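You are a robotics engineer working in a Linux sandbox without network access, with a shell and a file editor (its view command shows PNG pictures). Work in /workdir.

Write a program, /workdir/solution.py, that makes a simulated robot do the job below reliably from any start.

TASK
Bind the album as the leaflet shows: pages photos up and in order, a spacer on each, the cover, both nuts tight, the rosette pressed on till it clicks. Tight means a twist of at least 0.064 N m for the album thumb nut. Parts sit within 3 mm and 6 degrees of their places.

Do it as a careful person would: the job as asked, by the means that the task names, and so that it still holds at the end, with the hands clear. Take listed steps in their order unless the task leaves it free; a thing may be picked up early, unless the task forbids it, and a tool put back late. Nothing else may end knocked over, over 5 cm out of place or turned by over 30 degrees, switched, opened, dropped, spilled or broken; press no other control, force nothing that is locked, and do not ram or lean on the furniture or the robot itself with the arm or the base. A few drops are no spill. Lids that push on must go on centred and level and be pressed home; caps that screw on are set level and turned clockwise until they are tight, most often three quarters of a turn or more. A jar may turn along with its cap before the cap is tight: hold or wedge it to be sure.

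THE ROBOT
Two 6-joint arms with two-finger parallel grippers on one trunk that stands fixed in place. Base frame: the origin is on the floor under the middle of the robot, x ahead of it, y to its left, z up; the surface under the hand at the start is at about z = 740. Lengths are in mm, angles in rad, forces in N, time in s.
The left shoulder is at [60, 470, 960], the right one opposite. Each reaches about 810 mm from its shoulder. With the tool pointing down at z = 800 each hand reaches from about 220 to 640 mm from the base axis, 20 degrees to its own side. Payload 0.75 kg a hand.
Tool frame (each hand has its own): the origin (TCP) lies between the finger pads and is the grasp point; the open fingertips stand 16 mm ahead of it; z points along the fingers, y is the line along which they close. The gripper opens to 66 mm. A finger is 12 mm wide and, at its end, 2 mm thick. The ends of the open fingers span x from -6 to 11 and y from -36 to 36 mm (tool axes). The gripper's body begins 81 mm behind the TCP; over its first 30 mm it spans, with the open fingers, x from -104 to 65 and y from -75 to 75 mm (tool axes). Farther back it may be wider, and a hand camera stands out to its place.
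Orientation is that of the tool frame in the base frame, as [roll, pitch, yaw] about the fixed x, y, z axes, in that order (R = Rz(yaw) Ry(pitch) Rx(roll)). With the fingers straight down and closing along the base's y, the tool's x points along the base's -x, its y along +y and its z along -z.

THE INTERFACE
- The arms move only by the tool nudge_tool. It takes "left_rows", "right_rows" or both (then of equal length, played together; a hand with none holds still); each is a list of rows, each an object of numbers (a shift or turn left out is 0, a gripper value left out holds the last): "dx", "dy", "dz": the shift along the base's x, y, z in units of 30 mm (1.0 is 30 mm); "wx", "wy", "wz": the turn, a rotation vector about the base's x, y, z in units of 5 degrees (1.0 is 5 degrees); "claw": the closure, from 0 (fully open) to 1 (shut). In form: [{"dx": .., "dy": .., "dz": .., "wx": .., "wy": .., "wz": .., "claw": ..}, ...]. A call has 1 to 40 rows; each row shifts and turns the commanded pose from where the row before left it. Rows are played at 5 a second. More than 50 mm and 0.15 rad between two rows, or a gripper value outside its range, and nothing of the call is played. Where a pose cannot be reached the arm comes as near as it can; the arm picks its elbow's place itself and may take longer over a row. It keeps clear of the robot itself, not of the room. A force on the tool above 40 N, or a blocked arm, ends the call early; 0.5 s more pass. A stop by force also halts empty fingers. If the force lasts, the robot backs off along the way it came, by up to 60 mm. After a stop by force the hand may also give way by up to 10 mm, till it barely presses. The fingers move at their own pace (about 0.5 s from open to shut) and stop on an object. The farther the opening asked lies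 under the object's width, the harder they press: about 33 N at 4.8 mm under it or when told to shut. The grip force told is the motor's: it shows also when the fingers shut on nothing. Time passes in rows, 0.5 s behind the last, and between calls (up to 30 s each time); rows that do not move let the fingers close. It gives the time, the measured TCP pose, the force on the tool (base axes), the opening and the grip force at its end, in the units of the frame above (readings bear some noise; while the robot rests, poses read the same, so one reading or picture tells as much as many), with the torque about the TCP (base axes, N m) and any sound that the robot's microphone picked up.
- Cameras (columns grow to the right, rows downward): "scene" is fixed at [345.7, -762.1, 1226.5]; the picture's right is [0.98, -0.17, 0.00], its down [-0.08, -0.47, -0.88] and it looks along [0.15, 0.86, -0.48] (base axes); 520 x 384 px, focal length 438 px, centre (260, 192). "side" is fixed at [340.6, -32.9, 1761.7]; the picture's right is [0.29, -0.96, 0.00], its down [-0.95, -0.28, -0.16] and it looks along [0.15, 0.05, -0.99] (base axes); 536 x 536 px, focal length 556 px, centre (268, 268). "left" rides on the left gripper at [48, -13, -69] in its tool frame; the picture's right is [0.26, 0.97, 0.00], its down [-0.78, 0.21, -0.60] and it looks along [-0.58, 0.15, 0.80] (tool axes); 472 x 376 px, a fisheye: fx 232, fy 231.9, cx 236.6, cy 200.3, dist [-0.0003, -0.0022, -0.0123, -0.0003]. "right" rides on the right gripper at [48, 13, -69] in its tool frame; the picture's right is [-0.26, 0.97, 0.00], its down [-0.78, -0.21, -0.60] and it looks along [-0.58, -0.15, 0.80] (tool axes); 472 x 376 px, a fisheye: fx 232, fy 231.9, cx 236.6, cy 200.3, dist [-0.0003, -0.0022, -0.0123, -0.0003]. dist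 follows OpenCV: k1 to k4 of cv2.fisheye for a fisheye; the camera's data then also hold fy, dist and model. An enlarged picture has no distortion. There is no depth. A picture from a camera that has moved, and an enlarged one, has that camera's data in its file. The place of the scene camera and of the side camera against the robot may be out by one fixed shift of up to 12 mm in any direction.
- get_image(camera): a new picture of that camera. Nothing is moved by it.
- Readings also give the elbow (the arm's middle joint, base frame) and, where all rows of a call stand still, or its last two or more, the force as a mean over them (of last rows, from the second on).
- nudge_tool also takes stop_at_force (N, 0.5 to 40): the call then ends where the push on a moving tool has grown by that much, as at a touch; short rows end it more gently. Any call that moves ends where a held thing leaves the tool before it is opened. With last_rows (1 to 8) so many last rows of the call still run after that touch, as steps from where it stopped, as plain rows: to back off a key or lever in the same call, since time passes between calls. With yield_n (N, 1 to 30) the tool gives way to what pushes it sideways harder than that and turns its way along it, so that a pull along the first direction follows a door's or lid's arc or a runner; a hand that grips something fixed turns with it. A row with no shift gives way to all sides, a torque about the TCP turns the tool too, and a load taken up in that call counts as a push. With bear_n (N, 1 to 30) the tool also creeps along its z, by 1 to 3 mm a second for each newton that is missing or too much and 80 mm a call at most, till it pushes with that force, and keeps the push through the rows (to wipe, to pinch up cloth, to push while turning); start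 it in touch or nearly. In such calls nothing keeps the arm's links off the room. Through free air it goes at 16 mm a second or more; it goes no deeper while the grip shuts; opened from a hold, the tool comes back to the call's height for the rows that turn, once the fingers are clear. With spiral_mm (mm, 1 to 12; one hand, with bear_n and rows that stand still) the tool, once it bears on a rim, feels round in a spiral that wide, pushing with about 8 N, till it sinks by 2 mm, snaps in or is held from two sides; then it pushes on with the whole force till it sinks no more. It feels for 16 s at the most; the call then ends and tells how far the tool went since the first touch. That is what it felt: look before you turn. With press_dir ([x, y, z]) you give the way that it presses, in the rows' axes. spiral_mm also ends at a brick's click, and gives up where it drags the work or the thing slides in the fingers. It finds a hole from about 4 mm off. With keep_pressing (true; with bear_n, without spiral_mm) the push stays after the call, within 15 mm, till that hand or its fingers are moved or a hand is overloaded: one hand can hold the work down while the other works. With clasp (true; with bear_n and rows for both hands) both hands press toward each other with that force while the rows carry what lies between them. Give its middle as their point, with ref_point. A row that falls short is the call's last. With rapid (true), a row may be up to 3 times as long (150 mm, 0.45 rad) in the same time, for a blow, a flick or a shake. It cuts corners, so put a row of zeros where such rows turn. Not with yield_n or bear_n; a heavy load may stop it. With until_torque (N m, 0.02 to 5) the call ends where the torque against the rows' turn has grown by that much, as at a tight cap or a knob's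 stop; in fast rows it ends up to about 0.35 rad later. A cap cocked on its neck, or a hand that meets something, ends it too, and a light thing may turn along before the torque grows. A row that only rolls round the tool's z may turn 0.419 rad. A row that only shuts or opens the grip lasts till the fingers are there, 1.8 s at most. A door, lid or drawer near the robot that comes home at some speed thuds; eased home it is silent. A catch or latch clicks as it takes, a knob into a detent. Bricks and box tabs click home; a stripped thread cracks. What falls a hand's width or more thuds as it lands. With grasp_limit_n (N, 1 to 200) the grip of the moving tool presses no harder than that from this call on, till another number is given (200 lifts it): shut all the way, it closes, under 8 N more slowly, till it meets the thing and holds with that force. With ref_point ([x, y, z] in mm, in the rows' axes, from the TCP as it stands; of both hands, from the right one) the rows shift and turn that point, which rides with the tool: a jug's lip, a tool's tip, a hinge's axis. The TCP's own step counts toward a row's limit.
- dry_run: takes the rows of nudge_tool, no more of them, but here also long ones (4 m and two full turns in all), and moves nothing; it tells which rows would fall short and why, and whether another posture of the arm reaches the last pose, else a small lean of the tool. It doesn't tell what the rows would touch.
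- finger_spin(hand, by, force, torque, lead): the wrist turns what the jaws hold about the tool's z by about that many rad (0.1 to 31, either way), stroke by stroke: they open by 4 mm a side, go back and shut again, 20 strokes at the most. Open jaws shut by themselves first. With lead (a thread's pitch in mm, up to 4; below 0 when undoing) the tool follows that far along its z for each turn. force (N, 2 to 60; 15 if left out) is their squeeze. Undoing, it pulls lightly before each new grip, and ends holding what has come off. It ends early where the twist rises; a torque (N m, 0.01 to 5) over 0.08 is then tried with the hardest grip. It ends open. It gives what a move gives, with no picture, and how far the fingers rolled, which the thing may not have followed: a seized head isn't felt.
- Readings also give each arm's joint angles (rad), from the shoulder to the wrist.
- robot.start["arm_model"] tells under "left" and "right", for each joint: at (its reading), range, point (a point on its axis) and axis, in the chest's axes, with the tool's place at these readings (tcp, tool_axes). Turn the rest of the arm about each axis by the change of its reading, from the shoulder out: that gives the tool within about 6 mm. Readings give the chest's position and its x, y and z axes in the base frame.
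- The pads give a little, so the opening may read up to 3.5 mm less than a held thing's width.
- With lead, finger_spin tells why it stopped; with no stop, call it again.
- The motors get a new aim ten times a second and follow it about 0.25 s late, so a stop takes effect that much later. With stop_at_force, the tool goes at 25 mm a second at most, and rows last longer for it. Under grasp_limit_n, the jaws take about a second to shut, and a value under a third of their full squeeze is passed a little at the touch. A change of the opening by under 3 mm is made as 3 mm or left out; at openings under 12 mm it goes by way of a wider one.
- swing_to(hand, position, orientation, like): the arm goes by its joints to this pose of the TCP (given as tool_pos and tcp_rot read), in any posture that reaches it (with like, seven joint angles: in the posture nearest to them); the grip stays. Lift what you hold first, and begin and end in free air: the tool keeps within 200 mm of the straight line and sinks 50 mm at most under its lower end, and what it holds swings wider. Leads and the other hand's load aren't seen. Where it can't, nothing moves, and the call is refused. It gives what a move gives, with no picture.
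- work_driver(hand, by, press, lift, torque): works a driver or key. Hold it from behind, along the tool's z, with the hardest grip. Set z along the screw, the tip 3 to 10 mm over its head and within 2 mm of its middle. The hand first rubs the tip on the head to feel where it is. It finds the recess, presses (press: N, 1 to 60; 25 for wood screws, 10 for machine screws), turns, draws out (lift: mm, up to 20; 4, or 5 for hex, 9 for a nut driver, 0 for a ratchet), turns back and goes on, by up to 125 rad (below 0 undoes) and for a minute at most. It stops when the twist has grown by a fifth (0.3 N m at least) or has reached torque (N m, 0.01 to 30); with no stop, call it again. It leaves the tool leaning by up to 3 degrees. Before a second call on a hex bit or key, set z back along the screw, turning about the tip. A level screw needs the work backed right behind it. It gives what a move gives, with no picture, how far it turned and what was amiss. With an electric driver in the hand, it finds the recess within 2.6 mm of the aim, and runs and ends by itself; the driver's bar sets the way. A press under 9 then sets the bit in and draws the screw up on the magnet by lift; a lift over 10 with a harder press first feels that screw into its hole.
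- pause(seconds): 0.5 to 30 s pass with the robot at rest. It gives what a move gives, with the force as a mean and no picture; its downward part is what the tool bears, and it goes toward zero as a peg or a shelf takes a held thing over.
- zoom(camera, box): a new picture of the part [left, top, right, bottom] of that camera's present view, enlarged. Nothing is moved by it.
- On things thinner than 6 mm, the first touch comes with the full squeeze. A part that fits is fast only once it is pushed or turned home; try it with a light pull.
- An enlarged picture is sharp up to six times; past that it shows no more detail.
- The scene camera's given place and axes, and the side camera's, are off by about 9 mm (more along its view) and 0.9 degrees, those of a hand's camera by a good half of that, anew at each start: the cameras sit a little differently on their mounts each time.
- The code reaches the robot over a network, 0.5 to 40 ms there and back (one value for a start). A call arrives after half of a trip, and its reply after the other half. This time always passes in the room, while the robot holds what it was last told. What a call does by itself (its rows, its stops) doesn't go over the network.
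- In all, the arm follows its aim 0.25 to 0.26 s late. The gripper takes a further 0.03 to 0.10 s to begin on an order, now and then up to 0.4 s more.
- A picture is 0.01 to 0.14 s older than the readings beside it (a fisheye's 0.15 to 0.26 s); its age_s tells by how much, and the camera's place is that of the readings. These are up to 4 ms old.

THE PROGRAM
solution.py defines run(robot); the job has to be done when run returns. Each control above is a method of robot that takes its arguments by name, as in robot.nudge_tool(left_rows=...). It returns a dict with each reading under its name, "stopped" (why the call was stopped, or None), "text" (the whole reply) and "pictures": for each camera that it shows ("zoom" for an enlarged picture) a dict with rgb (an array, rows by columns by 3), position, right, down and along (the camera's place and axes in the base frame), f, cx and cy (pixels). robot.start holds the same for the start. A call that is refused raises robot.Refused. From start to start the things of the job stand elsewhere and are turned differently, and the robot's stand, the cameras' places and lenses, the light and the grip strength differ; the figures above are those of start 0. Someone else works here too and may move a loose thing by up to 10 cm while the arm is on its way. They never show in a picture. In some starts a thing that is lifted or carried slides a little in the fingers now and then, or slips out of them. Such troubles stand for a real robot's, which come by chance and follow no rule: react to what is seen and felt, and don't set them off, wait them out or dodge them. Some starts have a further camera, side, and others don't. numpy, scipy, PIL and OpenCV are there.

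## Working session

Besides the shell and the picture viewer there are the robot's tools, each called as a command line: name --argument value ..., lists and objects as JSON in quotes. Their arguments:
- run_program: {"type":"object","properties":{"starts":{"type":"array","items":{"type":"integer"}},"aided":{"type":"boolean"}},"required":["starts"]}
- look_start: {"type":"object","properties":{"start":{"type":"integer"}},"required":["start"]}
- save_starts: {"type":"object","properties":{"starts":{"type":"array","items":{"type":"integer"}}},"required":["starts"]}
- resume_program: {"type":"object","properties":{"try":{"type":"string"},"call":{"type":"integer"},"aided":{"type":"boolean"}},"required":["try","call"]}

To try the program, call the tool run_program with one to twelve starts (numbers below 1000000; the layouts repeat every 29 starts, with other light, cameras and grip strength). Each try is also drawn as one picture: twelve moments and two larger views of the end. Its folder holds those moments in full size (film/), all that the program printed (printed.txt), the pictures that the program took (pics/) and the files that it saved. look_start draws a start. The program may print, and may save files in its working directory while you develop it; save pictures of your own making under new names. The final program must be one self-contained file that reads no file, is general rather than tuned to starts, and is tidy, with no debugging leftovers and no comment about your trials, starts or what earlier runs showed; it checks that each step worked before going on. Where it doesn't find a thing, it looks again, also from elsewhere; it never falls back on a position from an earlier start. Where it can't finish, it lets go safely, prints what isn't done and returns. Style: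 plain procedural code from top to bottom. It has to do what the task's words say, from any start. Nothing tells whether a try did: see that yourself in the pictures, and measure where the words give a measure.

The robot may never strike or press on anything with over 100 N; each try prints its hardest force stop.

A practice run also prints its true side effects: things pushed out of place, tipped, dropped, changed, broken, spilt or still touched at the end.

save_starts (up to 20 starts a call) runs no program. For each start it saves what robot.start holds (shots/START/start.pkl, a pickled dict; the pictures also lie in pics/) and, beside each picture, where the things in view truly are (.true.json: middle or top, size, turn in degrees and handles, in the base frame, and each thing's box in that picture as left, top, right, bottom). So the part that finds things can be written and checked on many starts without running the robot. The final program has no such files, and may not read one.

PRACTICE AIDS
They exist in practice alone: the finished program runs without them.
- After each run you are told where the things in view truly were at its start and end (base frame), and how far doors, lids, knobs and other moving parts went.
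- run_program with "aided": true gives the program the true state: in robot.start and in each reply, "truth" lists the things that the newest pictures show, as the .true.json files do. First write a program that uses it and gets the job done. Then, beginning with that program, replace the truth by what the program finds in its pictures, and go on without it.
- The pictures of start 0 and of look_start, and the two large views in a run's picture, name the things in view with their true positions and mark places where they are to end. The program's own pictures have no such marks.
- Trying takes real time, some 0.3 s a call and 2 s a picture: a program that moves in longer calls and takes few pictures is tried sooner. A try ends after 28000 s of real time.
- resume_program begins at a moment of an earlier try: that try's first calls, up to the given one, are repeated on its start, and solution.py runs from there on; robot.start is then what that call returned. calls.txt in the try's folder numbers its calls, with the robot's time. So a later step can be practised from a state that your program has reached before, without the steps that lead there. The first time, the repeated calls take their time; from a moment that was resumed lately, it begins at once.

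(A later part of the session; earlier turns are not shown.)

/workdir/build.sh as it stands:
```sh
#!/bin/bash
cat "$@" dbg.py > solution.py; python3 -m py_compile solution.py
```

```bash
cd /workdir && sed -n 401,800p d_work.py; cat dbg.py
```

```text
        reached = lower_onto(arm, thing, goal, 5)
        if reached is None:
            return False
        height, miss = at_posts(kind, reached)
        if height < POST_TOP - 1.8 and miss < 5:
            return True
        glide(arm, raised(tip_pose(arm), 16))
    return False


def work_down(arm, thing, turn):
    """Works a threaded part past the ledges under the posts' threads, and leaves it on the stack."""
    kind, level = thing.kind, LEDGE + 2.5
    for _ in range(3):
        wriggle(arm, layer_pose(kind, max(LEDGE - 4.5, world.stack - 1)) @ turn @ inv(arm.held))
        if not measure_hold(arm, thing):
            break
        print('  down', np.round(at_posts(kind, tip_pose(arm) @ arm.held), 1), (gap(layer_pose(kind, 0) @ turn, tip_pose(arm) @ arm.held) * K).round(1))
        if at_posts(kind, tip_pose(arm) @ arm.held)[0] < LEDGE - 0.9:
            level = max(world.stack, 7)
            break
        glide(arm, layer_pose(kind, level) @ turn @ inv(arm.held), 3, free=False)
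    let_go(arm, thing, layer_pose(kind, level) @ turn, level)
    thing.pose = None


def rub_down(thing):
    """Wriggles shut fingertips down between the posts, to free a part that has caught."""
    top = world.stack + thing.kind.thick
    poses = [leaning(apply(world.album, [5, POST_Y, top]), yaw, lean)
             for lean in (25, 31, 36) for yaw in np.radians(np.arange(-60, 61, 10))]
    _, arm, pose = cheapest((strain(arm, pose) + arm.parked + abs(heading(pose)), arm, pose)
                            for arm in world.arms.values() for pose in poses)
    pose = raised(pose, top - lowest_finger(pose))
    call_up(arm)
    travel(arm, raised(pose, POST_TOP + 14 - top), opening=0)
    glide(arm, raised(pose, POST_TOP - world.stack))
    wriggle(arm, raised(pose, -2), 0.6)
    print('  RUB', (gap(pose, tip_pose(arm)) * K).round(1))
    glide(arm, raised(pose, POST_TOP + 14 - top), 10)
    thing.pose = None


def follow_album(view):
    """Takes the album's place from the tips of its posts, where both show."""
    (far, first), (near, second) = (find_brass(view, post_place(side)) for side in (1, -1))
    print('  posts', round(first, 2), round(second, 2), apply(inv(world.album), [far, near])[:, :2].round(1).tolist())
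    if min(first, second) > 0.65 and np.linalg.norm(far - near - post_place(1) + post_place(-1)) < 2.2:
        seen = flat(*(far + near)[:2] / 2, 0, np.arctan2(*(far - near)[1::-1])) @ flat(0, -POST_Y, 0)
        step = gap(world.album, seen)
        world.album = shifted(world.album, step if np.linalg.norm(step[:2]) > 1.5 else step / 2)


def find_layer(view, kind):
    """The pose of a flat part on the posts, be it on the stack or caught on a ledge or tip; None if it is not there."""
    guesses = [layer_pose(kind, world.stack)]
    for high in (LEDGE, POST_TOP):
        guesses += [layer_pose(kind, high - drop / 2) @ frame(rot([0, side * drop / 2 / POST_X, 0]), 0)
                    for drop in np.arange(0, 0.85 * (high - world.stack), 6) for side in (1, -1)]
    fits = refine(view, kind, guesses, 1, (0.01, 0.02), slide=1)
    for pose, quality in fits:
        if at_posts(kind, pose)[1] < 2.5 and is_sound(view, kind, pose, quality):
            print('  seated', round(quality, 2), np.round(at_posts(kind, pose) - np.r_[world.stack, 0], 1), (gap(guesses[0], pose) * K).round(1))
            return pose
    print('  NOT SEEN', [(round(q, 2), np.round(at_posts(kind, p), 1)) for p, q in fits[:2]])
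    return None


def inspect_album(thing):
    """Looks down on the album, for its place and for a flat part that may be on it."""
    arm = world.arms['left']
    for place in ([-30, 3, 64], [-45, -8, 74], [-18, 12, 84]):
        view = look_from(arm, [world.album @ leaning(place, yaw, 33) for yaw in (-0.2, -0.4, 0)])
        follow_album(view)
        pose = find_layer(view, thing.kind)
        thing.pose = thing.pose if pose is None else pose
        if thing.pose is not None:
            return
    look_for(arm, thing)


def stack_up(thing):
    """Threads one flat part onto the posts and sees to it that it lies flat on the stack."""
    kind, rubs = thing.kind, 0
    for _ in range(12):
        survey()
        height, miss = at_posts(kind, thing.pose)
        if miss < 3.5 and height < world.stack + 2.8:
            thing.bound, thing.pose = True, layer_pose(kind, world.stack)
            world.stack += kind.thick
            return
        if miss < 3.5 and rubs < 3 and abs(thing.pose[2, 1]) < 0.45:
            rubs += 1
            rub_down(thing)
        else:
            seat, rubs = layer_pose(kind, world.stack + 4), 0
            arm = fetch(thing, lambda arm, hold: best_turn(arm, kind, seat, hold)[0])
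            turn = inv(seat) @ best_turn(arm, kind, seat, arm.hold)[1]
            if thread(arm, thing, turn):
                work_down(arm, thing, turn)
            else:
                put_back(arm, thing)
        inspect_album(thing)
    raise Trouble('the %s could not be threaded' % thing.name)


# ----------------------------------------------------------------- the nuts

def twist_in(arm, reply):
    """The twist against a clockwise turn, from the torque on the wrist's last joint."""
    axis = forward(arm, arm.q)[:3, 2]
    return np.array(reply[arm.name + '_torque']) @ axis / axis[2]


def turn_on(arm, job, sink, **options):
    """Shuts the fingers on the nut and carries them clockwise round its post, bearing down by sink mm.

    The twist wavers with the knurls, so the last strokes end at different angles. A hand that has risen on the way
    may have lifted the album, and sets it back."""
    start, low = tip_pose(arm), any(height < world.stack + 1 for _, height in job.heights[-2:])
    tip = raised(start @ flat(0, apply(inv(start), job.post)[1], 0), -sink)
    turn = heading(start) - job.yaws[-1] - low * (len(job.twists) % 3) * np.radians(10)
    path = [joints_for(arm, turned_about(job.post, -max(turn, 0.05) * share / 8, tip)) for share in range(1, 9)]
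    aims = [arm.aim] + [aim + job.bias for aim in aims_for(arm, spaced(arm, [arm.q] + path, 30, 0.1))[0]]
    reply = play(arm, aims, [0] * len(aims), **options)
    turn = max(heading(start) - heading(tip_pose(arm)), 0)
    end = turned_about(job.post, -turn, start)
    print('  turn', np.degrees(turn).round(), (gap(end, tip_pose(arm)) * K).round(1), arm.opening, reply[arm.name + '_grasp_force'], round(twist_in(arm, reply), 2), reply['clock'], nut_truth(reply))
    if holding(arm, KINDS['nut']):
        job.turns += turn / (2 * np.pi)
        job.twists.append((job.turns, twist_in(arm, reply)))
    if tip_pose(arm)[2, 3] > end[2, 3] + 2.5:
        glide(arm, raised(end, -1), 3, free=False)
        print('  SET BACK', (gap(end, tip_pose(arm)) * K).round(1), nut_truth(REC[-1][2]))
    return arm.sure and holding(arm, KINDS['nut'])


def go_back(arm, job):
    """Opens the fingers and takes them back round the nut. What they miss is made up for the next time."""
    if not arm.sure:
        grip(arm, 30)
        swing(arm, arm.q - hang(arm, arm.q)[0])
    back = [yaw for yaw in job.yaws[:0:-1] if yaw > heading(tip_pose(arm))] + [job.yaws[0]]
    path = np.array([joints_for(arm, round_grasp(job.post, yaw, job.lean)) for yaw in back])
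    follow(arm, spaced(arm, [arm.q, *path + job.bias], 30, 0.14), opening=30)
    job.bias = np.clip(job.bias + 0.4 * (path[-1] - arm.q) * arm.sure, -0.02, 0.02)


def start_nut(arm, thing, job):
    """Sets the held nut on its post and gives it its first turn. False if it did not get there."""
    travel(arm, flat(*job.post, job.yaws[0]) @ flat(-28, 0, 18) @ inv(arm.held))
    if not measure_hold(arm, thing):
        return False
    post, score = find_brass(world.view, job.post)
    job.post = post if score > 0.65 else job.post
    adjust_yaws(arm, job)
    print('  post', round(score, 2), (post - job.post).round(1), np.degrees(job.yaws[[0, -1]]).round(), job.lean)
    glide(arm, flat(*job.post, job.yaws[0]) @ flat(0, 0, 24) @ inv(arm.held), 10)
    for _ in range(5):
        reached = lower_onto(arm, thing, flat(*job.post, job.yaws[0]), 4)
        if reached is None:
            return False
        miss = reached[:3, 3] - job.post
        if np.linalg.norm(miss[:2]) < (3 if miss[2] < -0.5 else 1.8):
            turn_on(arm, job, 3 + max(miss[2], 0))
            arm.held = None
            return True
        glide(arm, raised(tip_pose(arm), 20))
    return False


def adjust_yaws(arm, job):
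    """Fits the strokes to where the post now is for the arm."""
    cost, job.yaws = stroke_yaws(arm, job.post, job.lean, np.degrees(job.yaws[0]) + 9, 63)
    if cost == np.inf:
        raise Trouble('a post has got out of reach')


def find_nut(arm, job):
    """Looks at the nut between the open fingers, for its place and height. False if it is not on its post.

    The board gives way a little to each grip, so the hand works slightly toward where the post first was."""
    guesses = [flat(*job.post[:2] + step, world.stack + 2) for step in ((0, 0), (3, 0), (-3, 0), (0, 3), (0, -3))]
    pose, quality = refine(look_after_work(arm), KINDS['nut'], guesses, 30, 0.003)[0]
    strayed = apply(base_pose(arm), job.origin) - pose[:3, 3]
    print('  nut', round(quality, 2), (pose[:2, 3] - job.post[:2]).round(1), pose[2, 3].round(1), 'strayed', strayed[:2].round(1), np.degrees(job.yaws[[0, -1]]).round(), (job.bias * 1000).round(), nut_truth(REC[-1][2]))
    if quality < 0.7 or abs(pose[2, 3] - LEDGE - 4) > 8:
        return False
    job.post = np.r_[pose[:2, 3] + np.clip(0.08 * strayed[:2], -1, 1), POST_TOP]
    job.heights.append((job.turns, pose[2, 3]))
    adjust_yaws(arm, job)
    return True


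def is_tight(job):
    """Whether a nut has stopped sinking, and two of these hold: it is on the cover, it has met the twist
    asked for, it has had more turns than its thread. The fingers slip round it well above that twist."""
    if job.turns < 4:
        return False
    (at, height), (when, twist) = np.transpose(job.heights), np.transpose(job.twists)
    late = at > job.turns - 1.7
    sinking = -stats.theilslopes(height[late], at[late])[0] if len(set(at[late])) > 4 else PITCH
    rise = twist[when > job.turns - 0.8].mean() - np.median(twist[when < 3.5])
    print('  tight?', round(job.turns, 2), round(sinking, 2), round(np.median(height[-3:]), 1), round(rise, 3))
    return sinking < PITCH / 3 and sum([np.median(height[-3:]) < world.stack + 2, rise > TIGHT, job.turns > 9]) > 1


def run_down(arm, job):
    """Turns a nut that sits on its post, stroke by stroke, till it is tight. False if it is no longer seen there."""
    turned, failures = False, 0
    while job.turns < 13 and len(job.twists) < 240 and failures < 30:
        go_back(arm, job)
        if not turned or job.turns > job.heights[-1][0] + (0.7 if job.turns < 4 else 0.2):
            if not find_nut(arm, job):
                return False
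            if is_tight(job):
                return True
        miss = gap(round_grasp(job.post, heading(tip_pose(arm)), job.lean), tip_pose(arm))[:3]
        print('   back', miss.round(1), end='')
        turned = arm.sure and np.linalg.norm(miss * (1, 1, 0.7)) < 2.6 and turn_on(arm, job, 2, grasp_limit_n=200)
        failures += not turned
    raise Trouble('a nut does not get tight')


def screw_on(thing, side):
    """Screws a nut down tight on the far or the near post."""
    arm = job = None
    for _ in range(10):
        survey()
        if job and np.linalg.norm(thing.pose[:2, 3] - job.post[:2]) < (25 if job.turns > 1 else 9):
            job.post = np.r_[thing.pose[:2, 3], POST_TOP]
            call_up(arm)
            travel(arm, raised(round_grasp(job.post, job.yaws[-1], job.lean), 8), opening=40)
        elif job and job.turns > 2:
            raise Trouble('the album is no longer in its place')
        else:
            post = post_place(side)
            arm = fetch(thing, lambda arm, hold: 2 * stroke_yaws(arm, post, hold.lean)[0])
            job = SimpleNamespace(post=post, origin=apply(inv(base_pose(arm)), post), lean=arm.hold.lean, turns=0,
                                  yaws=stroke_yaws(arm, post, arm.hold.lean)[1], heights=[], twists=[], bias=0)
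            if not start_nut(arm, thing, job):
                put_back(arm, thing)
                continue
        if run_down(arm, job):
            thing.bound, thing.pose = True, flat(*job.post[:2], world.stack)
            return
        look_for(arm, thing)
    raise Trouble('a nut could not be screwed on')


# -------------------------------------------------------------- the rosette

def set_on_stud(arm, thing, seat):
    """Leaves the held rosette on the stud. Returns its pose there, or None if it is not on it."""
    travel(arm, seat @ flat(-32, 0, 22) @ inv(arm.held))
    if not measure_hold(arm, thing):
        return None
    stud, score = find_brass(world.view, seat[:3, 3] + 5 * UP)
    print('  stud', round(score, 2), (stud - seat[:3, 3]).round(1))
    if score > 0.65:
        seat = flat(*stud[:2], seat[2, 3], heading(seat))
    glide(arm, raised(seat, 22) @ inv(arm.held), 10)
    for _ in range(4):
        reached = lower_onto(arm, thing, raised(seat, 6), 6)
        if reached is None:
            return None
        if world.snapped or reached[2, 3] < seat[2, 3] + 3 and np.linalg.norm(gap(seat, reached)[:2]) < 2.5:
            grip(arm, 40)
            arm.held = None
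            glide(arm, raised(tip_pose(arm), 24), 4, free=False)
            return seat
        glide(arm, raised(tip_pose(arm), 16))
    return None


def press(arm, seat, lean):
    """Puts two fingertips on the rosette, beside its pearl, and bears down harder and harder till it snaps."""
    tip = seat @ leaning([5, 0, 10 + 4.9 * np.sin(np.radians(lean))], 0, lean)
    grip(arm, 13)
    if arm.opening > 20:
        return grip(arm, 40)
    bias = come_down(arm, raised(tip, 7))
    come_down(arm, raised(tip, 7), bias, 8)
    rest, height = arm.aim, tip_pose(arm)[2, 3]
    print('  touch', (gap(tip, tip_pose(arm)) * K).round(1))
    levers = np.array([height - tip_pose(arm, arm.q + 1e-3 * e)[2, 3] for e in np.eye(6)])
    for force in (8, 13, 18, 22, 26, 29, 32, 35):
        if world.snapped:
            break
        reply = play(arm, [rest + levers * force / STIFFNESS] * 3, [None] * 3)
        print('  press', force, reply[arm.name + '_force'], (gap(tip, tip_pose(arm)) * K).round(1), nut_truth(reply))
        if reply['stopped'] or reply[arm.name + '_force'][2] > 29:
            break
    play(arm, [rest] * 2, [None] * 2)
    glide(arm, raised(tip, 22), 8, free=False)


def press_on(thing):
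    """Sets the rosette on the cover's stud and presses it home."""
    kind, seat, presses = thing.kind, None, 0
    for _ in range(10):
        survey()
        miss = np.inf if seat is None else np.linalg.norm(gap(seat, thing.pose)[:2])
        if world.snapped and miss < 7:
            thing.bound = True
            return
        if miss < 3 and presses < 3:
            call_up(arm)
            travel(arm, grasp_pose(kind, seat, arm.hold, 24), 50)
        else:
            stud, presses = world.album @ flat(0, STUD_Y, world.stack), 0
            arm = fetch(thing, lambda arm, hold: best_turn(arm, kind, stud, hold)[0])
            seat, world.snapped = best_turn(arm, kind, stud, arm.hold)[1], False
            placed = set_on_stud(arm, thing, seat)
            if placed is None:
                put_back(arm, thing)
                continue
            seat = thing.pose = placed
        if not world.snapped:
            presses += 1
            press(arm, seat, arm.hold.lean)
        if not sight(look_from(arm, [grasp_pose(kind, seat, arm.hold, 24)], 50), thing):
            look_for(arm, thing)
    raise Trouble('the rosette could not be pressed on')


# ------------------------------------------------------------------ the job

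def prepare():
    """Calibrates both arms, finds all parts and takes a close look at the back cover."""
    set_up(world.arms['right'])
    park(world.arms['right'])
    set_up(world.arms['left'])
    survey()
    spacers = [thing for thing in world.things if thing.name == 'spacer']
    for thing, pose in zip(spacers, sorted((thing.pose for thing in spacers), key=lambda pose: abs(pose[1, 3]))):
        thing.pose = pose
    back, arm = world.things[0], world.arms['left']
    for thing in world.things[1:12]:
        x, y = (52, 24) if thing.name == 'spacer' else (30, 20)
        world.fixtures += [(thing.pose @ flat(side * x, 0, 0), (2, y), 7) for side in (1, -1)]
    for _ in range(4):
        survey()
        back.pose = flat(*back.pose[:2, 3], 0, np.arctan(np.tan(heading(back.pose))))
        if sight(look_from(arm, [back.pose @ leaning([-10, 10, 60], -0.4, 36)]), back):
            world.album = back.pose = flat(*back.pose[:2, 3], 0, heading(back.pose))
            world.fixtures += [(world.album @ flat(a * x, b * y, 0), half, 8) for a in (1, -1) for b in (1, -1)
                               for x, y, half in ((56, 34, (14.5, 4.5)), (66, 26, (4.5, 12.5)))]
            back.bound = True
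            return
        look_for(arm, back)
    raise Trouble('the back cover could not be made out')


def assemble():
    *layers, far_nut, near_nut, rosette = world.things[1:]
    for thing in layers:
        stack_up(thing)
    screw_on(far_nut, 1)
    screw_on(near_nut, -1)
    press_on(rosette)


def withdraw():
    """Puts back what a hand still holds, and takes both hands away."""
    for arm in world.arms.values():
        if arm.held is not None:
            put_back(arm, world.in_hand)
        if arm.seen_at is not None:
            grip(arm, max(arm.opening, 40))
            park(arm)


def run(robot):
    world.robot = robot
    world.arms = {name: make_arm(robot.start, name) for name in ('right', 'left')}
    names = ['back cover'] + [name for colour in PAGE_ORDER for name in (colour + ' page', 'spacer')]
    world.things = [SimpleNamespace(name=name, kind=KINDS[name], pose=None, bound=False, misses=[], shoves=[])
                    for name in names + ['front cover', 'nut', 'nut', 'rosette']]
    note(robot.start)
    try:
        prepare()
        assemble()
    except (Trouble, ValueError, robot.Refused) as trouble:
        print('Stopped:', trouble)
        print('  ', traceback.format_exc()[-900:])
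    withdraw()
    left = [thing.name for thing in world.things[1:] if not thing.bound]
    print('Not done: ' + ', '.join(left) if left else 'The album is bound.')


DROPS, NEAR = globals().get('DROPS', {}), globals().get('NEAR', 0.8)
import sys, pickle, time, traceback, copy, os
np.set_printoptions(suppress=True, linewidth=200, precision=2)
K = np.array([1, 1, 1, 1000, 1000, 1000])
REC, VIEWS, STATES, T0 = [], [], {}, time.time()


class Proxy:
    def __init__(s, robot):
        s.r = robot; s.start = robot.start; s.Refused = robot.Refused; s.n = 0

    def __getattr__(s, k):
        f = getattr(s.r, k)
        def g(**kw):
            r = f(**kw); s.n += 1
            REC.append((k, kw, r if k in ('get_image', 'zoom') else {a: b for a, b in r.items() if a != 'pictures'}))
            t = r.get('text', '')
            extra = [l for l in t.split('\n') if l and not l.startswith(('left_', 'right_', 'chest', 'clock', 'left joints', 'right joints', 'truth'))]
            extra = [l for l in extra if not l.startswith('stops so far')]
            if extra and k not in ('get_image', 'zoom'):
                print('   [call %d %s] %s' % (s.n, k, ' | '.join(extra)[:300]))
            return r
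        return g


def checkpoint(tag):
    d = {k: v for k, v in vars(world).items() if k not in ('robot', 'view')}
    STATES[world.robot.n] = pickle.dumps(d)
    print('CHECKPOINT', tag, 'call', world.robot.n, 'real', round(time.time() - T0))


def _wrap(name):
    f = globals()[name]
    def g(*a, **kw):
        r = f(*a, **kw); checkpoint(name + ' ' + getattr(a[0], 'name', '') if a else name); return r
    globals()[name] = g


for _n in ('prepare', 'stack_up', 'screw_on', 'press_on'):
    if _n in globals(): _wrap(_n)
_locate, _refine = locate, refine
def locate(arm, picture):
    v = _locate(arm, picture); v.n = world.robot.n; v.arm = arm.name; v.fits = []; w = copy.copy(v); w.rgb = None; w.opening = arm.opening; w.mount = arm.mount; VIEWS.append(w); return v
def refine(view, kind, pose, *a, **kw):
    r = _refine(view, kind, pose, *a, **kw)
    if hasattr(view, 'fits'): view.fits.append((([n for n in KINDS if KINDS[n] is kind] + ['fallen'])[0], pose, a, r[:3]))
    return r


_follow, RNG, DROPPED = follow, np.random.default_rng(), {}
def follow(arm, postures, free=True, **kw):
    f1, f2 = sys._getframe(1).f_code.co_name, sys._getframe(2).f_code.co_name
    if DROPS and arm.held is not None and len(postures) > 10 and f1 == 'travel' and f2 != 'lay_flat' and DROPPED.get(id(world.in_hand), 0) < 1 and RNG.random() < DROPS.get(world.in_hand.name.split()[-1], 0) * (1 if f2 != 'put_down' else 0.2):
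        DROPPED[id(world.in_hand)] = 1
        end = tip_pose(arm, postures[-1])[:2, 3]
        far = np.array([np.linalg.norm(tip_pose(arm, q)[:2, 3] - end) for q in postures])
        at = RNG.uniform(-10, 75) if RNG.random() < NEAR else RNG.uniform(0, far[0])
        cut = max(int(np.argmax(far <= max(at, 0.5))), 4)
        last = postures[cut]
        if far[cut] < at < far[cut - 1]: last = last + (postures[cut - 1] - last) * (at - far[cut]) / (far[cut - 1] - far[cut])
        _follow(arm, postures[:cut] + [last], free=False)
        print('  INJECTED DROP', world.in_hand.name, 'stack', world.stack, (inv(world.album) @ tip_pose(arm) @ arm.held)[:3, 3].round())
        grip(arm, min(arm.opening + 12, 66)); note(world.robot.pause(seconds=0.5)); r = grip(arm, 0, 20); arm.sure = False
        return r
    return _follow(arm, postures, free=free, **kw)


def truth_of(name):
    T = next((r['truth'] for _, _, r in REC[::-1] if r.get('truth')), [])
    c = -base_pose(world.arms['left'])[:3, 3]
    for t in T:
        if 'board' in t['name']: c = np.array(t['centre'])
    T = [t for t in T if all(w in t['name'] for w in name.split())]
    if name == 'spacer': T = [t for t in T if t['tilt'] > 1 or abs(t['centre'][1] - c[1]) < 140 and np.linalg.norm((np.array(t['centre']) - c)[:2] - (-55, 20)) > 2.5]
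    return ' '.join('T %s y%d t%d |' % ((np.array(t['centre']) - c).round().astype(int), t['yaw'] + 90, t['tilt']) for t in T)


_run = run
def run(robot):
    t0 = time.time()
    p = Proxy(robot)
    try:
        if 'RESUME' in globals():
            vars(world).update(pickle.loads(pickle.load(open('/workdir/runs/%s/states.pkl' % RESUME[0], 'rb'))[RESUME[3] if len(RESUME) > 3 else RESUME[1]]))
            world.robot = p; p.n = RESUME[1]
            for t in world.things: t.kind = KINDS[t.name]
            if len(RESUME) > 3:
                note(robot.start)
                for a in world.arms.values(): a.sure = False; a.aim = a.q - hang(a, a.q)[0]
            globals()[RESUME[2]]()
        else:
            _run(p)
    except Exception:
        print(traceback.format_exc()[-900:])
    print('calls', p.n, 'real', round(time.time() - t0), time.strftime('%H:%M', time.gmtime(t0)), time.strftime('%H:%M'), '\n' + '.' * 1500)
    pickle.dump(dict(start=robot.start, rec=REC, views=VIEWS), open('rec.pkl', 'wb'))
    pickle.dump(STATES, open('states.pkl', 'wb'))


def nut_truth(r):
    t = [t for t in r.get('truth', []) if ('nut' in t['name'] or 'rosette' in t['name']) and t['centre'][2] > 770]
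    c = [t for t in r.get('truth', []) if 'back cover' in t['name']]
    return ' '.join('%s %d %d |' % (np.array(t['centre'], int), t['yaw'], t['tilt']) for t in t + c)
```

```bash
cd /workdir && cat > e6.py <<'E'


DROPS = {'page': 0.06, 'spacer': 0.06, 'cover': 0.15, 'nut': 0.4, 'rosette': 0.5}
NEAR = 0.5
E
./build.sh a_core.py b_see.py c_plan.py d_work.py && (time timeout 500 python3 t70.py 0 2>&1 | tail -30); cat t70.py | head -60
```

```text
  SET BACK [-0.   0.  -1.  -6.5 -6.2 -0.7] 
   back [-0.1 -0.1 -0. ]  turn 35.0 [ 0.6  0.6  4.  -8.  -4.9 -2.8] 17 33 -0.0 0 
  SET BACK [-0.   0.  -1.  -6.8 -6.  -1.9] 
  nut 1 [0. 0.] 31.0 strayed [0. 0.] [  6. -39.] [0. 0. 0. 0. 0. 0.] 
  tight? 8.59 -0.0 31.0 0.0
   back [-0.1 -0.1 -0. ]  turn 25.0 [ 0.5  0.6  3.9 -8.  -4.  -3.8] 17 33 -0.0 0 
  SET BACK [-0.   0.  -1.  -6.9 -5.7 -2.8] 
   back [-0.1 -0.1 -0. ]  turn 45.0 [ 0.8  0.7  4.1 -7.8 -6.  -1.4] 17 33 -0.0 0 
  SET BACK [-0.   0.  -1.  -6.5 -6.2 -0.7] 
   back [-0.1 -0.1 -0. ]  turn 35.0 [ 0.6  0.6  4.  -8.  -4.9 -2.8] 17 33 -0.0 0 
  SET BACK [-0.   0.  -1.  -6.8 -6.  -1.9] 
  nut 1 [0. 0.] 31.0 strayed [0. 0.] [  6. -39.] [0. 0. 0. 0. 0. 0.] 
  tight? 8.88 -0.0 31.0 0.0
   back [-0.1 -0.1 -0. ]  turn 25.0 [ 0.5  0.6  3.9 -8.  -4.  -3.8] 17 33 -0.0 0 
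  SET BACK [-0.   0.  -1.  -6.9 -5.7 -2.8] 
   back [-0.1 -0.1 -0. ]  turn 45.0 [ 0.8  0.7  4.1 -7.8 -6.  -1.4] 17 33 -0.0 0 
  SET BACK [-0.   0.  -1.  -6.5 -6.2 -0.7] 
   back [-0.1 -0.1 -0. ]  turn 35.0 [ 0.6  0.6  4.  -8.  -4.9 -2.8] 17 33 -0.0 0 
  SET BACK [-0.   0.  -1.  -6.8 -6.  -1.9] 
  nut 1 [0. 0.] 31.0 strayed [0. 0.] [  6. -39.] [0. 0. 0. 0. 0. 0.] 
  tight? 9.17 -0.0 31.0 0.0
ROWS namespace(rows=5992, calls=528)
  plan rosette 0.1 right [31, 0, 0, -1.5] 0.0 None hind 0.0
  pick rosette [ 0.   0.  -0.  -1.6  3.  -1. ] [ 0.   0.  -0.  -1.6  3.  -1. ] 29.0
  stud 0.9 [0. 0. 5.]
  above [ 0.  0. 14. -0.  0. -0.]
  above [ 0.  0. 11. -0.  0. -0.]
  in [-0.  -0.  -6.  -1.   0.8 -0.2]
  touch [ 0.   0.  -1.  -1.   0.8 -0.2]
  press 8 [0, 0, 0] [ -8.3  -6.2 -22.  -25.6  44.1  -8.4] 
import tplan
from tplan import *
G=tplan.__dict__
REC=[(0,0,{})]
S=SimpleNamespace(rows=0,calls=0)
def play(arm,aims,openings,**kw):
    assert len(aims)==len(openings),(len(aims),len(openings))
    arm.aim=aims[-1]; arm.q=aims[-1]+hang(arm,aims[-1])[0]; S.rows+=len(aims); S.calls+=1
    o=[x for x in openings if x is not None]
    if o: arm.opening=max(o[-1],17 if o[-1]<12 else 0)
    if kw.get('x') is None and sys._getframe(1).f_code.co_name=='press': world.snapped=True
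    return {'stopped':None,arm.name+'_torque':[0,0,0.0],arm.name+'_force':[0,0,0],'clock':0,arm.name+'_grasp_force':33}
def swing(arm,q): arm.aim=q;arm.q=q+hang(arm,q)[0];arm.sure=True
def grip(arm,o,limit=200): arm.opening=o if o>0 else 2*CUR.kind.half[1]-1
def look(arm): return SimpleNamespace(tip=tip_pose(arm))
def measure_hold(arm,t): return True
def sight(v,t): return True
def find_brass(v,p): return p,0.9
def refine(view,kind,g,*a):
    j=sys._getframe(2).f_locals['job']
    return [(flat(*j.post[:2],max(36-0.8*j.turns,31)),1)]
import lib
for g in (G,lib.__dict__): g.update(REC=REC,play=play,swing=swing,grip=grip,look=look,measure_hold=measure_hold,sight=sight,find_brass=find_brass,refine=refine,nut_truth=lambda r:'')
setup(int(sys.argv[1]))
for a in world.arms.values(): swing(a,joints_for(a,base_pose(a)@leaning([320,a.side*290,856],0,5)));a.opening=66;a.seen_at=a.q
for t in world.things[1:12]: bind(t)
for t,side in zip(world.things[12:14],(1,-1)):
    CUR=t; screw_on(t,side); print('ROWS',S)
CUR=world.things[14]; press_on(CUR); withdraw()
real	0m14.598s
user	0m14.672s
sys	0m0.079s
```

```bash
cd /workdir && ./build.sh a_core.py b_see.py c_plan.py d_work.py e6.py && for f in a_core b_see c_plan d_work; do cp $f.py ${f}_v41.py; done; df -h /workdir | tail -1
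```

```text
/dev/vda        252G  9.1G   73G  12% /
```

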